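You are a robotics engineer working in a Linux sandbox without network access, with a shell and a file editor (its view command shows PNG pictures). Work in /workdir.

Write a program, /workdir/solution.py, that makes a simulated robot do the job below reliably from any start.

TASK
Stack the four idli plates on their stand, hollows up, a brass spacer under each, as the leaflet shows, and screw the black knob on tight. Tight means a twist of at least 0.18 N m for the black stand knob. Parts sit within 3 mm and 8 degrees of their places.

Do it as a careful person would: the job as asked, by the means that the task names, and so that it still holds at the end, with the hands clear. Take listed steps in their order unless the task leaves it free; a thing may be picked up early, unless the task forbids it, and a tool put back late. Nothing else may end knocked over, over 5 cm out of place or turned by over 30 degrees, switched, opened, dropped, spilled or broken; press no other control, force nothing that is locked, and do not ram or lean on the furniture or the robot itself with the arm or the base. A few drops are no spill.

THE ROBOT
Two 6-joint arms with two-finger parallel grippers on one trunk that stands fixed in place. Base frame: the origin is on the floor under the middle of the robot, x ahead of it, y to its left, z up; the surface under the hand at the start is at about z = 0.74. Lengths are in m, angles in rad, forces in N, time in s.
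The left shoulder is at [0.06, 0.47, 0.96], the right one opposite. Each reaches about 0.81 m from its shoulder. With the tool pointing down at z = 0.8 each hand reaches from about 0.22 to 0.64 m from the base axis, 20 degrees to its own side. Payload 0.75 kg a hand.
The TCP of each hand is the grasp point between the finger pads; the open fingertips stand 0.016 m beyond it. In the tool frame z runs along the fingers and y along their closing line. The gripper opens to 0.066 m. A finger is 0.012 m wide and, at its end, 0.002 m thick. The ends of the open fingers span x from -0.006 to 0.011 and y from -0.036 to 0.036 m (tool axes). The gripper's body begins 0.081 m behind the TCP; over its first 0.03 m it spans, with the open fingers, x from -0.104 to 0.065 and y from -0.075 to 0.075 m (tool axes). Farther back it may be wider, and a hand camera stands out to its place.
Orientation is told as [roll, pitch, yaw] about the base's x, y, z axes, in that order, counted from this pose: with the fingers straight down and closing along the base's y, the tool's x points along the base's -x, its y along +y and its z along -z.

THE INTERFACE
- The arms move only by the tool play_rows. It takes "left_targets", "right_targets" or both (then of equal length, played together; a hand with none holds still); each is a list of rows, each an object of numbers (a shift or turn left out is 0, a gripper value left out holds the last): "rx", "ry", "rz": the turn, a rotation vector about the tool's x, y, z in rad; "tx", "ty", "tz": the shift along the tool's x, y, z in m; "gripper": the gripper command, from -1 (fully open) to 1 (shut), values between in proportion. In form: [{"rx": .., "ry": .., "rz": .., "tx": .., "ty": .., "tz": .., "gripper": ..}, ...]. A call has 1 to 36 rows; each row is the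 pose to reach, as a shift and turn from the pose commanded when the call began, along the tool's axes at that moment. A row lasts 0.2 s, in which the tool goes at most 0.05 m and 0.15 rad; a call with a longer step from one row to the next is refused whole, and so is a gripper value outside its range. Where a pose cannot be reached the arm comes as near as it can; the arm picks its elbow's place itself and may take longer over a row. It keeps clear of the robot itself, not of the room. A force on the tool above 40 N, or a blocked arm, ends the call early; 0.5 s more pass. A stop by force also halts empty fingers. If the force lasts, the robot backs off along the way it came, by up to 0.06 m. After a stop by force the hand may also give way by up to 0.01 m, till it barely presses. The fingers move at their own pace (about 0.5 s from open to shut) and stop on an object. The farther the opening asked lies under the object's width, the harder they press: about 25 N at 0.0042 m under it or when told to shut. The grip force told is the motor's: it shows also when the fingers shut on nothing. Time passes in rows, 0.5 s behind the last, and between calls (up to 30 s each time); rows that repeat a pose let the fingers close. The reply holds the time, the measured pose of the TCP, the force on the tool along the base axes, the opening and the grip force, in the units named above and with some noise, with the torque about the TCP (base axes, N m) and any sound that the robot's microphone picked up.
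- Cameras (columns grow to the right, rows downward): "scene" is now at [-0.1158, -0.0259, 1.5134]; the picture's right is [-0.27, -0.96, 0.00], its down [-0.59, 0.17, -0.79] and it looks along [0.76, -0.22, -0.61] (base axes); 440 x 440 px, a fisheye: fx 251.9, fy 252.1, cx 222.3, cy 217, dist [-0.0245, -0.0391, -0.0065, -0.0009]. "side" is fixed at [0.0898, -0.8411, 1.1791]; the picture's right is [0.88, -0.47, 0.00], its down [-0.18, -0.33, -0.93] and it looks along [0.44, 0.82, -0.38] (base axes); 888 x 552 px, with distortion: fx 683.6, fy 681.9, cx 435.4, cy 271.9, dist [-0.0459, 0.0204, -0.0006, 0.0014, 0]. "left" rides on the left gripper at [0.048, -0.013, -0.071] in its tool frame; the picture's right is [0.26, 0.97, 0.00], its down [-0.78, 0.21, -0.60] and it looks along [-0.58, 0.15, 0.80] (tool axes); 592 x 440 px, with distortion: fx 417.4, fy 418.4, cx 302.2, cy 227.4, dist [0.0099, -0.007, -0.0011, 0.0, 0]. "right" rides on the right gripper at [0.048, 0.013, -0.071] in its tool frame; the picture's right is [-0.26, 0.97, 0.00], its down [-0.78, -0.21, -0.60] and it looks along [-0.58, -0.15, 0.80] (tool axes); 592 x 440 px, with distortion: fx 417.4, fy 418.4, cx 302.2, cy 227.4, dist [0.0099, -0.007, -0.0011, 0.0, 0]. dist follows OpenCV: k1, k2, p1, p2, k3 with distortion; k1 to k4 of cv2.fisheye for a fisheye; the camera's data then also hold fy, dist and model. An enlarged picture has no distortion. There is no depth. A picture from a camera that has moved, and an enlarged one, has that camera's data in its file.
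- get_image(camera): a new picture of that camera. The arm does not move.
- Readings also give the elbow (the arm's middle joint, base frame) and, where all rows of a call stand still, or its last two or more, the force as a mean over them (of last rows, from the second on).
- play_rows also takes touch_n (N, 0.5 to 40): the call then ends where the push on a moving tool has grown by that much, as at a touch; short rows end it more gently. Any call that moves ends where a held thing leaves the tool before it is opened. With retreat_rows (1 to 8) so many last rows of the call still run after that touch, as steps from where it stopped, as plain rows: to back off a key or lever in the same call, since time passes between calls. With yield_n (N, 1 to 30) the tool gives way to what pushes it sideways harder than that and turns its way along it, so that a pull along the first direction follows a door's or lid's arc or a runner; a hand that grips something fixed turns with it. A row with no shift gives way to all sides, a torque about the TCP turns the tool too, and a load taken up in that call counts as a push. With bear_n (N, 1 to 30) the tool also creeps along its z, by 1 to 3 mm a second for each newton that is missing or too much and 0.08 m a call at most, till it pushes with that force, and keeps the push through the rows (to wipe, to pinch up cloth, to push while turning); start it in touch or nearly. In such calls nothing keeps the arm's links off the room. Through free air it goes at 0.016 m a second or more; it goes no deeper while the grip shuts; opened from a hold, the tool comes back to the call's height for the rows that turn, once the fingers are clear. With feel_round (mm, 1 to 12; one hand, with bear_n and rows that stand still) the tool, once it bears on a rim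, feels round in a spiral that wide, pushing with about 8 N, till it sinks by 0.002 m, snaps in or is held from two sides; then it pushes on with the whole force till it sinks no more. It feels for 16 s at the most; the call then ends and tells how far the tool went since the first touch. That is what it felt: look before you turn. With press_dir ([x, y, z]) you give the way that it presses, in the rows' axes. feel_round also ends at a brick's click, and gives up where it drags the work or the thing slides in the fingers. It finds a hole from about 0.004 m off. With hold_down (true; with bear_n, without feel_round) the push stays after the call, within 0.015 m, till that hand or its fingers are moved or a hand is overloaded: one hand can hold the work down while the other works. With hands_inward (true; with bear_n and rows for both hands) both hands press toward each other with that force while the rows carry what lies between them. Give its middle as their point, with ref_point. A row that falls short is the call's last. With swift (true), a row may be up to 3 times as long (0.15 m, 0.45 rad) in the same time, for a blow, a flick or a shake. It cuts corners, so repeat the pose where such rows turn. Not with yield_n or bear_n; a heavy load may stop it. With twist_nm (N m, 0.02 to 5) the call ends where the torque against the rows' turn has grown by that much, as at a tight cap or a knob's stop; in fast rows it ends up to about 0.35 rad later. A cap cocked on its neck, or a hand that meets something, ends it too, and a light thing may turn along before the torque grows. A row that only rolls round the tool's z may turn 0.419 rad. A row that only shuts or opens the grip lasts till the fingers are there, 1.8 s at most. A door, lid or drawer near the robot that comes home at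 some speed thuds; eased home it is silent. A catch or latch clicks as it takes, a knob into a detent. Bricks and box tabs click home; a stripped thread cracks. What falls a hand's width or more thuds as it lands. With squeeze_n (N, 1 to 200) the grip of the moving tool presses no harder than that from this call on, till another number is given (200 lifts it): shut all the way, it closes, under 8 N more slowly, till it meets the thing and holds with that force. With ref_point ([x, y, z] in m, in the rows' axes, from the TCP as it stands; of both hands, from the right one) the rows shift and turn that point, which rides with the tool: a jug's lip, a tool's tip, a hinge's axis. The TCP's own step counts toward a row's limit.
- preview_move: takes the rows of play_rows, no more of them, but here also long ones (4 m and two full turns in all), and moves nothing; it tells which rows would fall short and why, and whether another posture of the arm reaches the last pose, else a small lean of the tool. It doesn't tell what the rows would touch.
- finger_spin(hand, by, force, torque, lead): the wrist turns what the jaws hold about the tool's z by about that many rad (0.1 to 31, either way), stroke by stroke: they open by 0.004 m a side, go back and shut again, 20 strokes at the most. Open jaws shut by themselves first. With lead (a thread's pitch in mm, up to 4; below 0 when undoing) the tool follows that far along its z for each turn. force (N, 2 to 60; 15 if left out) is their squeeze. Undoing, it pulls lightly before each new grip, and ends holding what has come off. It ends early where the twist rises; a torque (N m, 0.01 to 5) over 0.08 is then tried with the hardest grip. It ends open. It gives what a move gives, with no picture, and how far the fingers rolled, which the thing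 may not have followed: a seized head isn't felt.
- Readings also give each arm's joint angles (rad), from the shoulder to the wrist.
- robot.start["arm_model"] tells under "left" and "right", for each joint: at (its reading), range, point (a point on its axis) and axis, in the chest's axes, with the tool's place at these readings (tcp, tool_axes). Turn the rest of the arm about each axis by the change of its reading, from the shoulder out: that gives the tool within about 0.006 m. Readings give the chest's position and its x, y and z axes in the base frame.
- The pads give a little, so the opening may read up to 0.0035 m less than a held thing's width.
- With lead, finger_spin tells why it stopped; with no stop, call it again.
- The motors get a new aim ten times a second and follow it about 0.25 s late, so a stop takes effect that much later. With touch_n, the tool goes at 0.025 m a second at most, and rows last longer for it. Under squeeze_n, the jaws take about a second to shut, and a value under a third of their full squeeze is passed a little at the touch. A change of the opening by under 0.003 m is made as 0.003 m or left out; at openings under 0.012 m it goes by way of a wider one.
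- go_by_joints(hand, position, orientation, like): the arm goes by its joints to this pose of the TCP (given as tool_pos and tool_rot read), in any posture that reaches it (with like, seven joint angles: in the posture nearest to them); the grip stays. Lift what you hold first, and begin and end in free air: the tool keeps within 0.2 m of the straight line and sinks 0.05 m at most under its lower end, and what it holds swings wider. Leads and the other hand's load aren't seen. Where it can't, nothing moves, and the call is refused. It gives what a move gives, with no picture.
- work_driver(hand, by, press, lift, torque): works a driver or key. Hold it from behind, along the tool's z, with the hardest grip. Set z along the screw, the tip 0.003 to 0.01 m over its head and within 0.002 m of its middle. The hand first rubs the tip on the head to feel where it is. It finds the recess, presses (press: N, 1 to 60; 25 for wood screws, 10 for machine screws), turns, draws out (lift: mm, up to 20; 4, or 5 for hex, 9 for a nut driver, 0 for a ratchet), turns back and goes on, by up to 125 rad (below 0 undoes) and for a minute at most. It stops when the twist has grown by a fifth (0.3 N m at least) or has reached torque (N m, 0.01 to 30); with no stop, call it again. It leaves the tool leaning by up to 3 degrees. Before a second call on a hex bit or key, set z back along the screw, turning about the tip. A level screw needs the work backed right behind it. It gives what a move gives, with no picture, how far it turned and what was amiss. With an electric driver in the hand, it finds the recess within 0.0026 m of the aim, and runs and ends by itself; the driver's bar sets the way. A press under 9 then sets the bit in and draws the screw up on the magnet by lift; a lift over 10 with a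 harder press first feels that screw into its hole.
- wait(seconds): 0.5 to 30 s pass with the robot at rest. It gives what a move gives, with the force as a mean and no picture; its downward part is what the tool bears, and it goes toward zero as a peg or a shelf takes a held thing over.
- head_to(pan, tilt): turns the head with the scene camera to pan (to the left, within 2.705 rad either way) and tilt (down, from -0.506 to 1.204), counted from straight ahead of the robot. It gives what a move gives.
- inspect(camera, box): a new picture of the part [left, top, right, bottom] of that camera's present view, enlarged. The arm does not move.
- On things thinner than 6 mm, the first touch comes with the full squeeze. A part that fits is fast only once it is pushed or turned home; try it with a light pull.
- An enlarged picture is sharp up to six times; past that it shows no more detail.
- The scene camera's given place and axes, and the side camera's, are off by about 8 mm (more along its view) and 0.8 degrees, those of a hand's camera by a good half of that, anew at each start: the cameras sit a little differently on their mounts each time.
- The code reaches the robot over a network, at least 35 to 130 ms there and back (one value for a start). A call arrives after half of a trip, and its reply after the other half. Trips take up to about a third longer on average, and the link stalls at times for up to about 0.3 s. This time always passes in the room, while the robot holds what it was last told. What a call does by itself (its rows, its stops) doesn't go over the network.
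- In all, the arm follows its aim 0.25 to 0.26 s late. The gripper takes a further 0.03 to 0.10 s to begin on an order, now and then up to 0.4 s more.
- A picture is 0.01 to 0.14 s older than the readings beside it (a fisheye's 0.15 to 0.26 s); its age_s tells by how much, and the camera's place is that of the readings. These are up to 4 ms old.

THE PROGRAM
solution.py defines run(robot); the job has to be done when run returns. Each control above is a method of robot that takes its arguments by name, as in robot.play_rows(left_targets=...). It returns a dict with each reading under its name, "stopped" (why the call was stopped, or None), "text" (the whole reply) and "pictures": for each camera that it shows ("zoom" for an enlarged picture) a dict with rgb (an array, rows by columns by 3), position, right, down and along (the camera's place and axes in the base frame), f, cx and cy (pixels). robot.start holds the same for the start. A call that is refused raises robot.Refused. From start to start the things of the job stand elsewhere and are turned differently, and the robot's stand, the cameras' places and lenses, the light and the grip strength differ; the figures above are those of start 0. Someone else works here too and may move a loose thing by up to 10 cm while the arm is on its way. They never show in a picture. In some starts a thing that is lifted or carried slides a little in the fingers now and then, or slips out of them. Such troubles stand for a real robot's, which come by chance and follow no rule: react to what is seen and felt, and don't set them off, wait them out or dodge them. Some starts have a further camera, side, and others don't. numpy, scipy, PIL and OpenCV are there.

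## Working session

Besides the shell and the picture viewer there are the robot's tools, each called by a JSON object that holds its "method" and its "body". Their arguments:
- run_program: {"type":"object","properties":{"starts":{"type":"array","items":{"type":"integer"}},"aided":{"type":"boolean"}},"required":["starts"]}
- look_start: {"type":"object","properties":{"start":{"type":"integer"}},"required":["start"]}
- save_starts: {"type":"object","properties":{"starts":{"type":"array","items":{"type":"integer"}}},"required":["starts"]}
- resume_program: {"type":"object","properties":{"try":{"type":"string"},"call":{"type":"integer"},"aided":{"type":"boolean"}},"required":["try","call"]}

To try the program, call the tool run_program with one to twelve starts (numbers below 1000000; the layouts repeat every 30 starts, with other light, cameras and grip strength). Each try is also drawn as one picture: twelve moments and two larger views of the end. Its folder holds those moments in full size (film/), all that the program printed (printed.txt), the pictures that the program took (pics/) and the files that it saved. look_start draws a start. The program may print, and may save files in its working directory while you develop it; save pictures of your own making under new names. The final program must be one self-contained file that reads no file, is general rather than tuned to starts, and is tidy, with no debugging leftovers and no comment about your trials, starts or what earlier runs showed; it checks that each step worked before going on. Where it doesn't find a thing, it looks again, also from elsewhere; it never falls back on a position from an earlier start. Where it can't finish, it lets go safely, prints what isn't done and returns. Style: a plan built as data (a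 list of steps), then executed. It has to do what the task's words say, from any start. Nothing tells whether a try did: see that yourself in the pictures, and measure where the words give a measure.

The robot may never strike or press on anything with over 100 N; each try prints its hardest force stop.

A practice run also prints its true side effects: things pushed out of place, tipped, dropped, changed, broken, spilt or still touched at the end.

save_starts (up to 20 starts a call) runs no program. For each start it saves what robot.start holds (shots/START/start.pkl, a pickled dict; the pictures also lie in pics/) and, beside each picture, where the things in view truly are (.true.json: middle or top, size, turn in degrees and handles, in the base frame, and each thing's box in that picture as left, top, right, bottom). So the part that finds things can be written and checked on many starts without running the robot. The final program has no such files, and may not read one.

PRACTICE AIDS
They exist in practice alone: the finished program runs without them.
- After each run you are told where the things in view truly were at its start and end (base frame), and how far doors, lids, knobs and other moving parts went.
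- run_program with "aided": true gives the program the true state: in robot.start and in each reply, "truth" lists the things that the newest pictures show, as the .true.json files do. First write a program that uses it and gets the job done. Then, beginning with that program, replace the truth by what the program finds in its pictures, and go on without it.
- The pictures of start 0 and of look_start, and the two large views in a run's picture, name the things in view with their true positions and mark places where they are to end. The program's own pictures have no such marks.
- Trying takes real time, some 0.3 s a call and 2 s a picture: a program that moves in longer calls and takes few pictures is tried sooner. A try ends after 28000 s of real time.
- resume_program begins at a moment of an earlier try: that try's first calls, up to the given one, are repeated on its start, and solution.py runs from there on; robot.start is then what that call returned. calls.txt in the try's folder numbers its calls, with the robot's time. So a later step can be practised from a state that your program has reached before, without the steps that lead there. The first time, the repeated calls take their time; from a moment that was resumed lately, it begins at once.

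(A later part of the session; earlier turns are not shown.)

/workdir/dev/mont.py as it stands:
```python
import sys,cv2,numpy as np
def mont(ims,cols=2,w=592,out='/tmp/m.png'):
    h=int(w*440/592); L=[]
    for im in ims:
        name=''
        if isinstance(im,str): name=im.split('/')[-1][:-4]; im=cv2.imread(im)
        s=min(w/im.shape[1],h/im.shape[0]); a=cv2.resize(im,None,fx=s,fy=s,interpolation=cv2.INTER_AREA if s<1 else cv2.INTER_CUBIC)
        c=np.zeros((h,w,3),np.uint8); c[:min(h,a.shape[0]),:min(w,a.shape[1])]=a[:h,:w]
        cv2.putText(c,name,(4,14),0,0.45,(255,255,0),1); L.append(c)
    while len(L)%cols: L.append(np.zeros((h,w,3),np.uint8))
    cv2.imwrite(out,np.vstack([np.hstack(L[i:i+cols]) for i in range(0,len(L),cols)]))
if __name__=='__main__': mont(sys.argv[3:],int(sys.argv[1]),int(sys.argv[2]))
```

View /tmp/m.png

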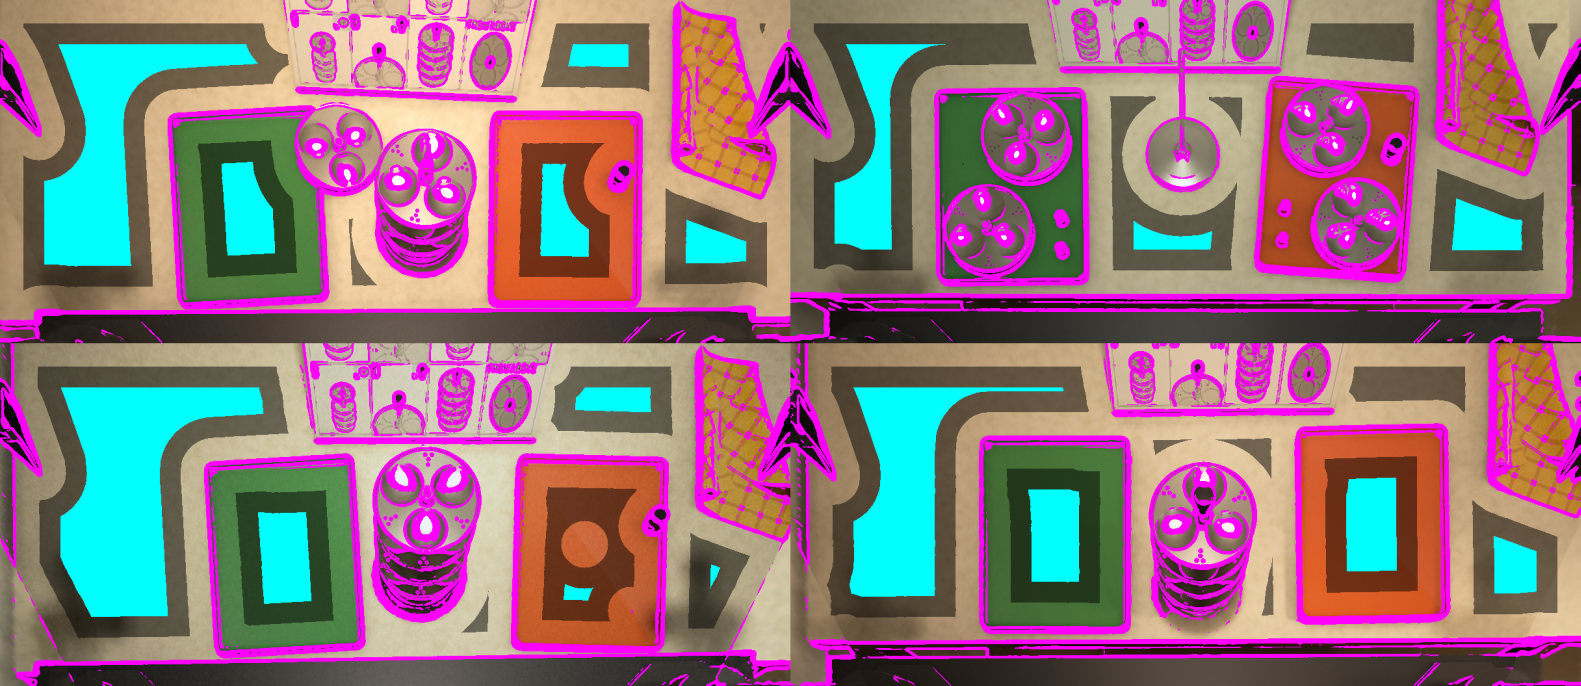

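```bash
cd /workdir && ls && ls dev src && wc -l src/*.py && cat src/60_job.py
```

```text
dev
pics
runs
shots
solution.py
src
start0
dev:
base.py
build.sh
cam.py
dbg.py
e1.py
e2.py
e3.py
e4.py
e5.py
e6.py
e7.py
e8.py
e9.py
full.py
k1.py
k2.py
kin.py
mont.py
pre.py
s1.py
vis1.py
vis2.py

src:
10_geometry.py
20_camera.py
30_things.py
40_survey.py
50_arm.py
55_head.py
60_job.py
   85 src/10_geometry.py
  222 src/20_camera.py
  289 src/30_things.py
  120 src/40_survey.py
  319 src/50_arm.py
   51 src/55_head.py
  763 src/60_job.py
 1849 total
# ---------------------------------------------------------------- the job

ORDER = ['spacer', 'plate'] * 4 + ['knob']                   # what goes on the rod, from below
WIDTH = {'spacer': 2 * SPACER_RADIUS, 'plate': 2 * HUB_RADIUS, 'knob': 2 * KNOB_RADIUS}
SEATS = TABLE + BOSS_TOP + np.cumsum([0] + [HEIGHT[kind] for kind in ORDER])
TIP = TABLE + ROD_TOP
CRUISE = TIP + 0.07                      # the TCP's height for passing over the rod
BESIDE = 0.22                            # how far from the rod a hand passes the stack at any height
GRIP_HEIGHT = {'spacer': 0.0095, 'plate': HUB_HEIGHT - 0.0013, 'knob': 0.0225}
GRIP_POINT = {'spacer': np.array([0.0033, 0, 0.011]), 'plate': np.array([0.0033, 0, 0.011]),
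              'knob': np.array([0.0005, 0, 0.009])}
SCREW_POINT = np.array([0.0, 0.0, 0.003])
ROD_POINT = np.array([0.003, 0, 0.008])
ROD_ROOM = 0.118                         # how much rod may stand above the grip of a tilted hand
HAND = np.array([[x, y, z] for y in (-0.075, 0, 0.075) for x, z in ((-0.035, -0.081), (0.035, -0.081))]
                + [[-0.104, y, -0.096] for y in (-0.021, 0.021)] + [[0.07, y, -0.07] for y in (-0.03, 0.03)]
                + [[x, y, z] for x in (-0.03, 0.03) for y in (-0.03, 0.03) for z in (-0.14, -0.2)])
TILTS = -38 * DEG, 45 * DEG              # between these the hand's body stays off the table
PROFILE = {'spacer': [(SPACER_RADIUS, 0)], 'plate': [(HUB_RADIUS, 0)], 'knob': KNOB_STEM + KNOB_HEAD}
TUMBLES = {'spacer': (UP, 100 * DEG), 'plate': (-UP, 12 * DEG), 'knob': (UP, math.pi)}      # an axis, and leans from it
FEEL = [0.0009 * toward(k * THIRD) for k in (0, 1, 2, 0.5, 1.5, 2.5)]      # where to try beside the rod's tip as seen
AIM_TWIST, ENOUGH_TWIST = 0.39, 0.28     # as read, with the wrist's own friction; the task asks for 0.18 N m


def need(condition, complaint):
    if not condition:
        raise Trouble(complaint)


def upright_tilt(held):
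    """The tilt of the hand at which a held thing stands upright."""
    return math.atan2(-held.axis[0], -held.axis[2])


class Job:
    def __init__(self, robot):
        self.body = Body(robot)
        self.arms = list(self.body.arms.values())
        self.head = Head(self.body)
        self.calibrated = False
        self.count = 0                   # how many things are on the rod
        self.unsure = False              # whether one more may have got on
        self.loose = []                  # the things still to be put on, as last seen
        self.stand = None                # the middle of the foot's underside
        self.viewer = None               # the arm whose view of the stand holds at present
        self.rise = 0.0                  # how much higher than it is that arm sees the rod's tip
        self.yaw = self.due_yaw = 0.0    # how the top plate is turned, and how it should be
        self.table_view = self.foot = None
        self.area = None                 # the corners of the part of the table where the things lay at first
        self.feel = itertools.cycle(FEEL)

    # Getting about

    def park(self, *arms):
        self.body.play({arm: arm.track(arm.over(arm.chain.shoulder + [0.26, 0, 0.07], hand_frame(0, 0), CRUISE))
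                        for arm in arms or self.arms})

    def other(self, arm):
        return self.arms[1 - self.arms.index(arm)]

    def make_way(self, arm):
        if abs(arm.pose()[0][1] - arm.chain.shoulder[1]) > 0.05:
            self.park(arm)

    def travel(self, arm, p, R, **options):
        """Moves an arm to a pose, over the rod if it passes near, with the other arm out of the way."""
        self.make_way(self.other(arm))
        here = arm.pose()[0]
        line = here + np.linspace(0, 1, 10)[:, None] * (p - here)
        near_rod = self.stand is None or np.linalg.norm((line - self.stand)[:, :2], axis=1).min() < 0.2
        arm.go(*arm.over(p, R, CRUISE if near_rod else TRAY + 0.09), **options)

    def viewpoint(self, arm, target, aside, elevation, distance):
        """A pose to look at a target from: flatter than asked where the reach needs it, farther where the stand is in the way."""
        for farther, flatter in itertools.product(np.arange(0, 0.3, 0.05), np.arange(0, 35, 4) * DEG):
            p, R = arm.viewpoint(target, arm.bearing(target) + aside, elevation - flatter, distance + farther)
            q = arm.joints_for(p, R)
            if q is not None and q[2] > 0.6 and self.clear_of_stand(p, R):
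                if farther: log('farther', farther)
                return p, R
        raise Trouble(f'the {arm.side} arm cannot get a view of {np.round(target, 2)}')

    def clear_of_stand(self, p, R):
        """Whether the hand, taken as a row of balls, keeps off the rod and the plates on it."""
        return self.stand is None or all(
            math.hypot(max(np.linalg.norm((p - back * R[:, 2] - self.stand)[:2]) - radius, 0), max(p[2] - back * R[2, 2] - top, 0)) > size
            for back, size in ((0, 0.05), (0.05, 0.07), (0.1, 0.11), (0.2, 0.06))
            for radius, top in ((PLATE_RADIUS, SEATS[self.count]), (0, TIP)))

    def least_tilt(self, arm, target, aside, point, tilts=range(30, 71, 5), bend=0.6):
        """Tool axes, tilted as little as the reach allows, with which a point of the tool gets to target."""
        for tilt in tilts:
            R = hand_frame(arm.bearing(target) + aside, tilt * DEG)
            q = arm.joints_for(target - R @ point, R)
            if q is not None and q[2] > bend:
                return R
        raise Trouble(f'the {arm.side} arm cannot reach the stand')

    def nearest_arm(self, place):
        return min(self.arms, key=lambda arm: np.linalg.norm(arm.chain.shoulder - place))

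    @property
    def tip(self):
        return np.r_[self.stand[:2], TIP + self.rise]

    # Finding things

    def find_stand(self, eye, top):
        """The stand in a view of the table, by its foot or its top plate. Returns whether it was found."""
        if self.count < 2:
            found = next(eye.gather(top, 'foot', TABLE), None)
        else:
            level = SEATS[2 * (self.count // 2) - 1]
            found = next((plate for plate in eye.gather(top, 'plate', level) if plate.seen_height > level - 0.012), None)
        if found is not None:
            self.foot, self.stand = found, np.r_[found.base[:2], TABLE]
        return found is not None

    def on_rod(self, kind, eye, point):
        """Whether what an eye sees at a point may be one of the things on the rod."""
        rod = np.array([np.r_[self.stand[:2], z + MIDDLE[kind]] for z in SEATS[:self.count + 1]])
        return np.linalg.norm(np.cross(rod - eye, unit(point - eye)), axis=1).min() < 0.012

    def find_loose(self, eye, top, kind):
        """The things of a kind in a view of the table that stand upright and are not on the rod."""
        things = (thing for thing in eye.gather(top, kind, TRAY) if not self.on_rod(kind, thing.eye, thing.at(MIDDLE[kind])))
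        return list(itertools.islice(things, ORDER[self.count:].count(kind)))

    def other_views(self):
        """Views of the table from the hands, for what the head does not see."""
        for arm in self.arms:
            for x, y in ((0.42, 0.3), (0.42, 0.85), (0.6, 0.5)):
                target = np.array([x, y * arm.chain.shoulder[1], TABLE])
                self.travel(arm, *self.viewpoint(arm, target, 0, 55 * DEG, 0.42), opening=OPEN)
                yield arm, arm.table()

    def survey(self):
        self.viewer = None
        self.park()
        self.head.aim(0.0, 0.9)
        self.table_view = self.head.table()
        if not self.find_stand(self.head, self.table_view):
            need(any(self.find_stand(*view) for view in self.other_views()), 'the stand is nowhere to be seen')
            self.foot = None
            self.park()
        self.loose = [thing for kind in HEIGHT for thing in self.find_loose(self.head, self.table_view, kind)]
        log('survey', mm(self.stand), [(t.kind, mm(t.base[:2]), round(t.quality, 2)) for t in self.loose])

    def choose(self, kind):
        """The next loose thing of a kind: the right side first, and the nearer one first.
        Missing ones are looked for, and stood up if they have tumbled."""
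        for _ in range(4):
            things, stray = [thing for thing in self.loose if thing.kind == kind], None
            if len(things) < ORDER[self.count:].count(kind):
                stray = self.find_stray(self.head, self.table_view, kind)
            for view in () if things or stray else self.other_views():
                things = self.find_loose(*view, kind)
                self.loose += things
                stray = None if things else self.find_stray(*view, kind)
                if things or stray:
                    break
            if stray is None:
                break
            self.stand_up(*stray)
            self.survey()
        need(things, f'no loose {kind} is to be seen')
        return min(things, key=lambda thing: (thing.base[1] > 0, thing.base[0]))

    def calibrate(self):
        """Each arm looks at two plates from several sides, and so learns how far its readings are off."""
        plates = [thing for thing in self.loose if thing.kind == 'plate']
        need(len(plates) == 4, 'not all plates are to be seen')
        self.area = [extreme([thing.base[:2] for thing in self.loose], 0) for extreme in (np.min, np.max)]
        plates = {arm: sorted(plates, key=lambda t: np.linalg.norm(t.base - arm.chain.shoulder)) for arm in self.arms}
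        mounts = {arm: [] for arm in self.arms}
        for arm in self.arms:
            arm.sightings = []
        for k, aside, elevation, distance in ((0, 0, 56, 0.26), (0, 0.7, 48, 0.22), (0, -0.7, 48, 0.22),
                                              (1, 0, 32, 0.24), (1, 0, 55, 0.22)):
            self.body.play({arm: arm.track([self.viewpoint(arm, plates[arm][k].at(PLATE_FACE), aside * arm.chain.sign,
                                                           elevation * DEG, distance)]) for arm in self.arms}, OPEN)
            for arm in self.arms:
                view = arm.look()
                mount, plate = arm.note_fingers(view), find_plate(view, plates[arm][k].base, 0.06)
                if mount is not None:
                    mounts[arm].append(mount)
                if plate is not None:
                    arm.note_plate(view, plate, k, TRAY)
        pairs = []
        for arm in self.arms:
            need(mounts[arm] and len(arm.sightings) >= 4, f'the {arm.side} camera did not make out its fingers or the plates')
            arm.finger_mount = np.median(mounts[arm], 0)
            arm.mount = arm.finger_mount.copy()
            misfit = arm.learn()
            log('learn', arm.side, misfit, dg(arm.offsets), len(mounts[arm]), len(arm.sightings))
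            need(misfit < 20, f'the views of the {arm.side} camera do not agree')
            for q, base, _, k, _ in arm.sightings:
                eye, R = arm.camera(*arm.pose(q))
                pairs.append((arm, Thing('plate', eye + R @ base), plates[arm][k]))
        if self.foot is not None:
            self.body.play({arm: arm.track(arm.over(*self.viewpoint(arm, self.stand + 0.08 * UP, 0, 35 * DEG, 0.33), 0.9))
                            for arm in self.arms})
            feet = [(arm, find_outline(arm.look(), 'foot', self.stand, [0.06, 0.06, 0]), self.foot) for arm in self.arms]
            pairs += [pair for pair in feet if pair[1].quality > 0.5]
            log('feet', [pair[1].quality for pair in feet])
        misfit = self.head.agree(pairs)
        log('agree', misfit, mm(self.head.mount[:3]), dg(self.head.mount[3:]), [dg(a.offsets[0]) for a in self.arms])
        need(misfit < 15, 'the head and the hands do not see things in the same places')
        self.calibrated = True

    # The stand

    def see_stack(self, arm, count, turned=False):
        """Looks whether the stand carries so many things, each in its seat. Returns the top one as seen,
        or None. With turned, the top plate is new or has just been turned on the rod."""
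        low = SEATS[2 * (count // 2) - 1] if count >= 2 else TABLE
        for aside in (0, 0.5, -0.5):
            base = np.r_[self.stand[:2], low]
            self.travel(arm, *self.viewpoint(arm, np.r_[base[:2], (low + TIP) / 2], aside, 40 * DEG, 0.22 + 0.55 * (TIP - low)),
                        opening=OPEN)
            if count < 2:
                top = seen = find_outline(arm.look(ball(base, 0.09)), 'foot', base, [0.025, 0.025, 0])
                log('foot', mm(seen.base - base), seen.quality)
                if seen.quality < 0.5:
                    continue
            else:
                top = seen = find_plate(arm.look(ball(base, 0.1)), base, 0.03)
                if seen is not None: log('top plate', mm(seen.base - base), dg(seen.axis[:2]), dg(wrap(seen.yaw - self.due_yaw, THIRD)), seen.quality)
                if seen is None or abs(seen.base[2] - low) > 0.007 or seen.axis[2] < math.cos(4 * DEG):
                    continue
            if count % 2:
                kind, base = ORDER[count - 1], seen.base + (SEATS[count - 1] - low) * UP
                play = 0.004 * (kind == 'knob')
                reach = [0.002, 0.002, 0.004 + play] if count > 1 else [0.007, 0.007, 0.004]
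                top = find_outline(arm.look(ball(base + MIDDLE[kind] * UP, 0.03)), kind, base + play * UP, reach)
                top.gap = top.base[2] - base[2]
                log('top', kind, mm(top.base - base), top.quality)
                if top.quality < 0.45 or abs(top.gap - play) > 0.005 + play:
                    continue
            if count >= 2:
                self.due_yaw += 0 if turned else wrap(seen.yaw - self.yaw, THIRD)
                self.yaw = seen.yaw
            self.stand, self.viewer = np.r_[seen.base[:2], TABLE], arm
            return top
        return None

    def find_tip(self, arm):
        """Takes the bearing of the rod's tip from two sides."""
        need(self.viewer is arm or self.see_stack(arm, self.count), 'the stand is not as it was')
        guess, views = np.r_[self.stand[:2], TIP], []
        for aside in (-0.55, 0.55):
            R = self.least_tilt(arm, guess + 0.02 * UP, aside, [-0.012, 0, 0.05])
            arm.go(*arm.over(guess - R @ [-0.012, 0, 0.05], R, TIP + 0.03))
            views.append(arm.look(ball(guess - 0.008 * UP, 0.024)))
        rod = find_rod(views, guess, min(0.025, TIP - SEATS[self.count] - 0.004), [0.011, 0.011, 0.008])
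        log('rod', mm(rod.base[:2]), mm(rod.base - guess), rod.quality)
< truncated lines 305-532 >
...              break
            arm.go((self.tip + 0.025 * UP - R @ arm.held.base, R), step=0.008)
        else:
            raise Trouble(f'the {kind} does not go on the rod')
        if kind == 'knob':
            arm.stay(4, **arm.pressing(4))
            log('knob depth', mm(self.tip - arm.point(arm.held.base)))
            need(arm.point(arm.held.base)[2] > self.tip[2] - 0.013, 'the knob has gone past the rod')
            arm.held = None
            arm.swing(self.tip, -math.pi, **arm.pressing(6))
            arm.stay(4, **arm.pressing(1))
        else:
            self.lower(arm, self.tip[2] - HEIGHT[kind] - 0.013, R)
            rod = find_rod([arm.look(ball(self.tip - 0.01 * UP, 0.02))], self.tip, 0.009, [0.002] * 3)
            log('through', rod.quality)
            need(rod.quality > 0.77, f'the rod does not come through the {kind}')
            self.lower(arm, self.rise + max(SEATS[self.count] - 0.001, TIP - ROD_ROOM - GRIP_HEIGHT[kind]), R)
        self.let_go(arm, TIP + 0.04)

    def note_stacked(self, arm):
        """Looks whether the next thing sits on the rod, and counts it if so."""
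        new_plate = ORDER[self.count] == 'plate'
        if not self.see_stack(arm, self.count + 1, new_plate):
            return False
        if new_plate:
            self.due_yaw = self.due_yaw + THIRD / 2 if self.count > 1 else self.yaw
        self.count, self.unsure = self.count + 1, False
        return True

    def stack(self, kind):
        """Puts the next thing on the rod."""
        if self.unsure and self.note_stacked(self.nearest_arm(self.stand)):
            return
        self.unsure = False
        thing = self.choose(kind)
        arm = self.nearest_arm(thing.base)
        self.find_tip(arm)
        self.pick(arm, thing)
        self.put_on(arm)
        need(self.note_stacked(arm), f'the {kind} is not in its seat')

    def stagger(self):
        """Turns the top plate on the rod, if need be, so that its hollows lie between those below."""
        for _ in range(3):
            error = wrap(self.yaw - self.due_yaw, THIRD)
            log('stagger', dg(error))
            if abs(error) < 3 * DEG:
                return
            arm = self.nearest_arm(self.stand)
            plate = self.see_stack(arm, self.count)
            need(plate, 'the stand is not as it was')
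            plate.axes = turn(UP * plate.yaw)
            R = self.least_tilt(arm, self.tip + 0.02 * UP, error / 2, GRIP_POINT['plate'], (25, 33, 41))
            plate = self.grasp(arm, plate, R, TIP + 0.04)
            arm.swing(plate.base, -error)
            self.let_go(arm, TIP + 0.04)
            need(self.see_stack(arm, self.count, True), 'the plate is not in its seat')
        need(abs(wrap(self.yaw - self.due_yaw, THIRD)) < 5 * DEG, 'the plate is not turned as the leaflet shows')

    # The knob

    def press_home(self, arm, knob):
        """Turns the knob on in small steps, pressing the stand onto the table so that it does not turn along.
        Returns the twist that was reached."""
        arm.stay(6, **arm.pressing(9))
        twists, height = [0.0] * 3, arm.pose()[0][2]
        while len(twists) < 19 and np.mean(twists[-2:]) < AIM_TWIST and arm.pose()[0][2] > height - 0.003:
            arm.swing(knob.base, -0.08, **arm.pressing(9))
            twists.append(arm.twist())
        log('twists', np.round(twists, 2), mm(arm.pose()[0][2] - height), self.body.now[arm.side + '_gripper_force'])
        arm.stay(5, **arm.pressing(1))
        return max(np.median(twists[n:n + 3]) for n in range(len(twists) - 2))

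    def tighten(self):
        """Runs the knob down stroke by stroke, and then turns it tight."""
        if self.count < len(ORDER):
            self.stack('knob')
        arm = self.nearest_arm(self.stand)
        knob = self.see_stack(arm, self.count)
        if knob is None:
            self.count, self.unsure = self.count - 1, True
            raise Trouble('the knob is not on the rod')
        grip = knob.at(GRIP_HEIGHT['knob'])
        R = self.least_tilt(arm, grip + 0.01 * UP, 0, SCREW_POINT, (0, 15, 25, 35), 0.3)
        tilt = math.acos(-R[2, 2])
        self.travel(arm, arm.within_reach(grip + 0.03 * UP - R @ SCREW_POINT, R), R, opening=WIDTH['knob'] + 0.016)
        knob = self.look_closely(arm, knob)
        arm.go((knob.at(GRIP_HEIGHT['knob']) - R @ SCREW_POINT, R), step=0.008)
        seated, turned = False, 0.0
        while turned < 70:
            arm.swing(knob.base, 2 * math.pi)
            knob = self.look_closely(arm, Thing('knob', knob.base))
            miss = arm.settle(SCREW_POINT, knob.at(GRIP_HEIGHT['knob']), hand_frame(heading_of(arm.pose()[1]), tilt), 0.0007, 0.002, 6)
            log('stroke', turned, mm(knob.base - self.tip), mm(miss))
            self.shut_on(arm, knob)
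            if seated:
                twist = self.press_home(arm, knob)
                seated, turned = twist > 0.15, turned + 5
            else:
                angle, stopped = arm.swing(arm.point(SCREW_POINT), -2 * math.pi, twist_nm=0.12)
                twist, turned = 0.0, turned + max(-angle, 1.0)
                seated = stopped is not None or turned > 45
            arm.stay(2, WIDTH['knob'] + 0.016)
            if twist > ENOUGH_TWIST:
                break
        self.let_go(arm, TIP + 0.06)
        need(twist > ENOUGH_TWIST, 'the knob does not get tight')
        knob = self.see_stack(arm, self.count)
        need(knob and knob.gap < 0.0038, 'the knob is not down on the top plate')
        print(f'The knob is tight: the wrist read {twist:.2f} N m.')

    # Things that have tumbled

    def find_stray(self, eye, top, kind):
        """A tumbled thing of a kind in a view of the table: the arm that has looked it over and the thing, or None."""
        guesses, level = [], SEATS[2 * (self.count // 2) - 1] if self.count > 1 else TABLE
        for place in likely_places(top, kind, TRAY, False):
            sight = place + MIDDLE[kind] * UP - top.pos
            if self.on_rod(kind, top.pos, top.pos + sight) or any(
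                    thing.kind == kind and np.linalg.norm(thing.base - place) < 0.012 for thing in self.loose):
                continue
            on_stack, on_table = (top.pos + sight * (floor + HEIGHT[kind] / 2 - top.pos[2]) / sight[2] for floor in (level + 0.004, TRAY))
            centre = on_stack if kind != 'plate' and np.linalg.norm((on_stack - self.stand)[:2]) < PLATE_RADIUS else on_table
            guesses.append(find_tumbled([eye.look(ball(centre, RADIUS[kind] + 0.025))], kind, centre, [0.012, 0.012, 0], *TUMBLES[kind]))
        log('strays', kind, [(mm(g.centre), round(g.quality, 2)) for g in guesses])
        for guess in sorted(guesses, key=lambda guess: -guess.quality)[:2]:
            if guess.quality > 0.4:
                arm = self.nearest_arm(guess.base)
                thing = self.look_over(arm, guess)
                if thing is not None:
                    return arm, thing
        return None

    def look_over(self, arm, guess):
        """A tumbled thing as a hand sees it from two sides, or None."""
        kind, views = guess.kind, []
        for aside in (-0.55, 0.55):
            self.travel(arm, *self.viewpoint(arm, guess.centre, aside, 50 * DEG, 0.19 + RADIUS[kind]), opening=OPEN)
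            views.append(arm.look(ball(guess.centre, RADIUS[kind] + 0.025)))
        if kind == 'plate' and any(find_plate(view, guess.centre, 0.03) for view in views):
            return None
        thing = find_tumbled(views, kind, guess.centre, [0.014] * 3, *TUMBLES[kind])
        log('looked over', mm(thing.centre), dg(lean_of(thing.axis)), dg(azimuth_of(thing.axis)), thing.quality)
        return thing if thing.quality > 0.42 else None

    def grip_across(self, arm, thing, low, high):
        """The end of a tumbled thing that is to be its top, and the tool's axes for a grip across it, such that
        the thing comes as near to upright as can be when the hand is tilted between low and high."""
        point, options = GRIP_POINT[thing.kind], []
        for end in (thing, thing.reversed()) if thing.kind == 'spacer' else (thing,):
            for heading, tilt in itertools.product(azimuth_of(end.axis) + np.arange(0, 360, 10) * DEG, np.linspace(*TILTS, 13)):
                R = hand_frame(heading, tilt)
                if abs(R[:, 1] @ end.axis) < 0.15:
                    R = turn(np.cross(end.axis, R[:, 1]) * (R[:, 1] @ end.axis)) @ R
                    p = end.at(GRIP_HEIGHT[end.kind]) - R @ point
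                    upright = upright_tilt(end.in_hand(p, R))
                    options.append((10 * abs(upright - np.clip(upright, low, high)) + tilt ** 2 + np.clip(upright, low, high) ** 2
                                    + 0.5 * abs(wrap(heading - arm.bearing(p))) + arm.strain((p, R), (p + 0.05 * UP, R))
                                    + 400 * self.crowding(end, p, R), end, R, tilt, upright))
        cost, end, R, *rest = min(options, key=lambda option: option[0])
        log('across', cost, dg(rest), dg(wrap(heading_of(R) - arm.bearing(end.base))))
        need(cost < math.inf, f'the tumbled {thing.kind} is out of reach')
        return end, R

    def free_spot(self, arm, held, near):
        """How a held thing is to be set down on a clear spot, as near to upright as the hand's tilt allows."""
        points, room = self.table_view.points[::8, ::8].reshape(-1, 3), clear_room(self.table_view)[::8, ::8].ravel()
        cost = (np.linalg.norm(points - near, axis=1) + 20 * np.maximum(RADIUS[held.kind] + 0.03 - room, 0)
                + 5 * np.maximum(BESIDE - np.linalg.norm(points - self.stand, axis=1), 0)
                + 3 * np.linalg.norm(points[:, :2] - np.clip(points[:, :2], *self.area), axis=1))
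        tilt = np.clip(upright_tilt(held), *TILTS)
        lean = abs(upright_tilt(held) - tilt)
        height = (TRAY - TABLE) / 2 - min(z * math.cos(lean) - r * math.sin(lean) for r, z in PROFILE[held.kind])
        for n in [n for n in cost.argsort() if room[n] > RADIUS[held.kind]][:400]:
            for aside in (0, 2.4, -2.4):
                R = hand_frame(arm.bearing(points[n]) + aside, tilt)
                p = points[n] + height * UP - R @ held.base
                if arm.strain((p, R), (p + 0.05 * UP, R)) < 1 and self.clear_of_stand(p, R):
                    log('spot', mm(points[n]), room[n], cost[n], aside, dg(tilt), dg(lean))
                    return Thing(held.kind, p + R @ held.base, R @ held.axes)
        raise Trouble(f'there is no room to set the {held.kind} down')

    def turn_over(self, giver):
        """Passes an upturned plate to the other hand, which takes the other end of the hub. Returns that arm."""
        taker, held = self.other(giver), giver.held.reversed()
        way = unit([0, taker.chain.shoulder[1], 0])
        place = np.array([min(self.stand[0] + 0.17, 0.53), 0, TIP + 0.09])
        R = hand_frame(azimuth_of(way), math.pi / 2)
        R = frame_of(way) @ frame_of(R @ held.axis).T @ R
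        S = hand_frame(azimuth_of(-way), 65 * DEG)
        plate = Thing('plate', place, R @ held.axes)
        p = plate.at(GRIP_HEIGHT['plate']) - S @ GRIP_POINT['plate']
        spot = self.free_spot(taker, plate.in_hand(p, S), flat(taker.chain.shoulder) + [0.35, 0, TABLE])
        giver.go(*giver.over(place - R @ held.base, R, place[2]), step=0.025)
        taker.go((p + 0.14 * way, S), (p + 0.06 * way, S), opening=WIDTH['plate'] + 0.014)
        try:
            plate.base = giver.point(held.base)
            seen = find_outline(taker.look(ball(plate.at(HUB_HEIGHT), 0.035)), 'plate', plate.base, [0.014] * 3, plate.axes)
            log('offered', mm(seen.base - plate.base), seen.quality, giver.q.round(2), taker.q.round(2))
            need(seen.quality > 0.45, 'the other hand does not see the hub')
            plate = self.grasp(taker, seen, S, 0, way)
            giver.held, taker.held, taker.origin = None, plate.in_hand(*taker.pose()), spot
        finally:
            empty, back = (giver, -way) if taker.held else (taker, way)
            empty.stay(2, WIDTH['plate'] + 0.014)
            p, R = empty.pose()
            empty.go((p + 0.1 * back, R), step=0.015)
            self.park(empty)
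        return taker

    def stand_up(self, arm, thing):
        """Takes up a tumbled thing and sets it down the right way up, or nearer to it, on a clear spot."""
        if thing.kind == 'plate':
            end, R = self.grip_across(arm, thing.reversed(), TILTS[0], -20 * DEG)
            self.lift(arm, self.grasp(arm, Thing('plate', end.base, end.axes), R, TRAY + 0.07))
            arm = self.turn_over(arm)
        else:
            end, R = self.grip_across(arm, thing, *TILTS)
            self.travel(arm, end.centre + 0.06 * UP, R)
            self.lift(arm, self.grasp(arm, end, R, 0))
            arm.origin = self.free_spot(arm, arm.held, end.base)
        self.put_back(arm)
        self.let_go(arm, TRAY + 0.09)

    # After trouble

    def withdraw(self):
        """Sets down what the hands hold, and takes them away."""
        for arm in self.arms:
            if arm.held is not None and arm.opening > WIDTH[arm.held.kind] - 0.006:
                self.put_back(arm)
            if arm.opening < OPEN - 0.005:
                self.let_go(arm, TRAY + 0.09)
            arm.held = None
        self.park()

    def recover(self):
        self.withdraw()
        self.survey()
        if self.calibrated:
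            self.bring_stand()


PLAN = ([('find the parts', Job.survey),
         ('calibrate the arms and cameras', Job.calibrate),
         ('find the parts exactly', Job.survey),
         ('bring the stand within reach', Job.bring_stand)]
        + [step for n in (1, 2, 3, 4) for step in ((f'put spacer {n} on the rod', Job.stack, 'spacer'),
                                                   (f'put plate {n} on the rod', Job.stack, 'plate'),
                                                   (f'stagger plate {n}', Job.stagger))]
        + [('set the knob on the rod', Job.stack, 'knob'),
           ('screw the knob tight', Job.tighten),
           ('take the hands clear', Job.park)])
ATTEMPTS = 5


def carry_out(job, text, action, *arguments):
    """Does one step of the plan, starting it afresh after trouble. Returns whether it worked."""
    for attempt in range(ATTEMPTS):
        try:
            if attempt:
                job.recover()
            action(job, *arguments)
            return True
        except (Trouble, np.linalg.LinAlgError) as trouble:
            print(f'Trouble in the step "{text}": {trouble}')
            log('TROUBLE', text, trouble, traceback.format_exc().count('\n'))
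    return False


def run(robot):
    job = Job(robot)
    for number, step in enumerate(PLAN):
        if not carry_out(job, *step):
            carry_out(job, 'let go', Job.withdraw)
            print('Not done: ' + '; '.join(text for text, *_ in PLAN[number:]))
            return
    print('Done.')
```

```bash
cd /workdir && cat dev/dbg.py dev/s1.py dev/full.py dev/build.sh dev/pre.py
```

```text
import pickle, time, sys, traceback
np.set_printoptions(precision=4, suppress=True, linewidth=200, legacy='1.25')
def truth(d,name): return [t for t in d['truth'] if name in t['name']]
REC=[]; LOG=[]; CALLS=[0]
def rec(tag,view=None,**k):
    d=dict(tag=tag,call=CALLS[0],**k)
    if view is not None:
        d['view']=dict(png=cv2.imencode('.png',view.rgb.astype(np.uint8))[1],position=view.pos,right=view.R[:,0],down=view.R[:,1],along=view.R[:,2],f=view.f[0],fy=view.f[1],cx=view.c[0],cy=view.c[1],dist=view.dist,model='fisheye' if view.fisheye else 'radial'); d['hands']=view.hands
    REC.append(d)
def dump():
    pickle.dump(REC,open('rec.pkl','wb')); open('log.txt','w').write('\n'.join(LOG)+'\n')
def mm(v): return np.round(np.asarray(v)*1e3,1)
def dg(v): return np.round(np.degrees(v),2)
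def log(*a): LOG.append(f'{CALLS[0]} '+' '.join(f'{x:.4g}' if isinstance(x,float) else str(x) for x in a))
def _wrap_look(cls):
    old=cls.look
    def look(self,points=None):
        v=old(self,points); f=sys._getframe(1)
        loc={k:(dict(kind=x.kind,base=x.base.copy(),axes=x.axes.copy()) if isinstance(x,Thing) else x) for k,x in f.f_locals.items() if isinstance(x,(Thing,float,str)) or (isinstance(x,np.ndarray) and x.size<10)}
        rec(f.f_code.co_name,v,side=getattr(self,'side','head'),loc=loc,zoom=points is not None); return v
    cls.look=look
_wrap_look(Arm); _wrap_look(Head)
def _wrap_count(name):
    old=getattr(Body,name)
    def f(self,*a,**k):
        CALLS[0]+=1; r=old(self,*a,**k)
        if name=='call' and r['stopped']: log('STOPPED',r['stopped'])
        return r
    setattr(Body,name,f)
_wrap_count('call'); _wrap_count('picture')
def guarded(f):
    def run(robot):
        try: f(robot)
        except Exception: log(traceback.format_exc()); print(traceback.format_exc()[-300:])
        finally: dump()
    return run
def save(j,name):
    r=j.body.robot; j.body.robot=None; top=getattr(j,'top',None); now=j.body.now; j.body.now={k:v for k,v in now.items() if k!='pictures'}
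    def plain(o,seen):
        if isinstance(o,itertools.cycle): return ("val",None)
        if id(o) in seen: return ('ref',id(o))
        if type(o).__name__ in ('Job','Body','Arm','Head','Chain','View','Thing'):
            seen.add(id(o)); return ('obj',id(o),type(o).__name__,{k:plain(v.astype(np.uint8) if k=='rgb' else v,seen) for k,v in o.__dict__.items() if k not in ('tones','grey') and not (k=='points' and type(o).__name__=='View')})
        if isinstance(o,list): return ('list',[plain(v,seen) for v in o])
        if isinstance(o,tuple): return ('tuple',[plain(v,seen) for v in o])
        if isinstance(o,dict): return ('dict',[(plain(k,seen),plain(v,seen)) for k,v in o.items()])
        return ('val',o)
    pickle.dump(plain(j,set()),open(f'state_{CALLS[0]:04d}_{name}.pkl','wb')); j.body.robot=r; j.body.now=now; open('log.txt','w').write('\n'.join(LOG)+'\n')
def restore(path,robot):
    objs={}
    def back(t):
        if t[0]=='ref': return objs[t[1]]
        if t[0]=='obj':
            o=objs[t[1]]=object.__new__(globals()[t[2]]); o.__dict__.update({k:back(v) for k,v in t[3].items()})
            if t[2]=='View':
                o.rgb=o.rgb.astype(np.float32); o.tones=np.log(o.rgb+40); o.grey=np.log(o.rgb.mean(2)+40)
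                if hasattr(o,'seen'): o.points=mosaic([o]).points
            return o
        if t[0]=='list': return [back(v) for v in t[1]]
        if t[0]=='tuple': return tuple(back(v) for v in t[1])
        if t[0]=='dict': return {back(k):back(v) for k,v in t[1]}
        return t[1]
    j=back(pickle.load(open(path,'rb'))); j.body.robot=robot; j.body.now=robot.start; [a.read() for a in j.arms]; CALLS[0]=int(path.split('state_')[1][:4]); return j
def truths(robot,*names,camera='scene'):
    r=robot.get_image(camera=camera); CALLS[0]+=1; T=r.get('truth',[]); T=T if isinstance(T,list) else T['things']
    return [(t['name'][-6:],t['centre'],t['tilt'],t['yaw']) for t in T if any(n in t['name'] for n in names)]
def fix(j):
    if getattr(j,'area',None) is None: j.area=[np.array([0.29,-0.43]),np.array([0.55,0.32])]
    j.feel=itertools.cycle(FEEL)
    for t in j.loose: t.tumbled=False
    return j
@guarded
def run(robot):
    j=fix(restore('/workdir/runs/018_start5/state_0344_14.pkl',robot)); CALLS[0]=383
    j.survey()
    try: log('chosen',j.choose('plate').base)
    except Trouble as e: log('TROUBLE',e,traceback.format_exc())
    log(truths(robot,'plate'))
_carry=carry_out
def carry_out(job,text,*a):
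    log('=====',text,job.body.now['time']); ok=_carry(job,text,*a)
    if ok and not text.startswith('stagger'): save(job,str([s[0] for s in PLAN].index(text)+1) if text!='let go' else 'x')
    return ok
run=guarded(run)
#!/bin/bash
cd /workdir; cat src/*.py dev/dbg.py "$@" > solution.py; python3 -c "import ast;ast.parse(open('solution.py').read())"
import sys,json,glob,os
for f in sorted(glob.glob('/workdir/src/*.py')): exec(open(f).read())
exec(open('/workdir/dev/dbg.py').read())
sys.path.insert(0,'/workdir/dev')
from mont import mont
def load(path):
    d=json.load(open(path+'.json')); d['rgb']=cv2.imread(path+'.png')[:,:,::-1].copy(); return d
def recs(run,tag=None):
    out=[]
    for f in sorted(glob.glob(f'/workdir/runs/{run}*/rec.pkl')):
        for d in pickle.load(open(f,'rb')):
            if tag is None or d['tag']==tag: d['run']=f.split('/')[-2]; out.append(d)
    return out
def V(d):
    p=dict(d['view'])
    if 'png' in p: p['rgb']=cv2.imdecode(p['png'],1)
    v=View(p); v.hands=d['hands']; return v
def bgr(v): return np.clip(v.rgb if hasattr(v,'rgb') else v,0,255).astype(np.uint8)[:,:,::-1].copy()
def draw(im,uv,col=(0,255,0),r=1,k=1):
    for u in np.reshape(uv,(-1,2)):
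        if np.all(np.abs(u)<5000): cv2.circle(im,(int(round(((u[0]+0.5)*k-0.5)*16)),int(round(((u[1]+0.5)*k-0.5)*16))),int(r*16),col,-1,cv2.LINE_AA,4)
def counts(run):
    out=[]
    for l in open(f'/workdir/runs/{run}/log.txt'):
        if '=====' in l:
            w=l.split(); c=None
            if w[2]=='put': c=2*(int(w[4])-1)+(w[3]=='plate')
            if w[2]=='set': c=8
            if w[2]=='bring': c=0
            if c is not None: out.append((int(w[0]),c))
    return out
def count_at(d): return ([0]+[c for k,c in counts(d['run']) if k<d['call']])[-1]

def show(v,t,half=0.035,text=''):
    P=t.at(HEIGHT[t.kind]/2); uv=v.project(P); r=half*v.pixels_per_metre(P); k=200/r
    im=(255*(bgr(v)/255)**0.7).astype(np.uint8); M=np.float32([[k,0,200-uv[0]*k],[0,k,200-uv[1]*k]]); im=cv2.warpAffine(im,M,(540,400))
    draw(im,(v.project(tumbled_edges(v,t)[:,:3])-uv)*k+200,r=1.8); cv2.putText(im,text,(5,20),0,0.6,(255,255,0),2); return im
```

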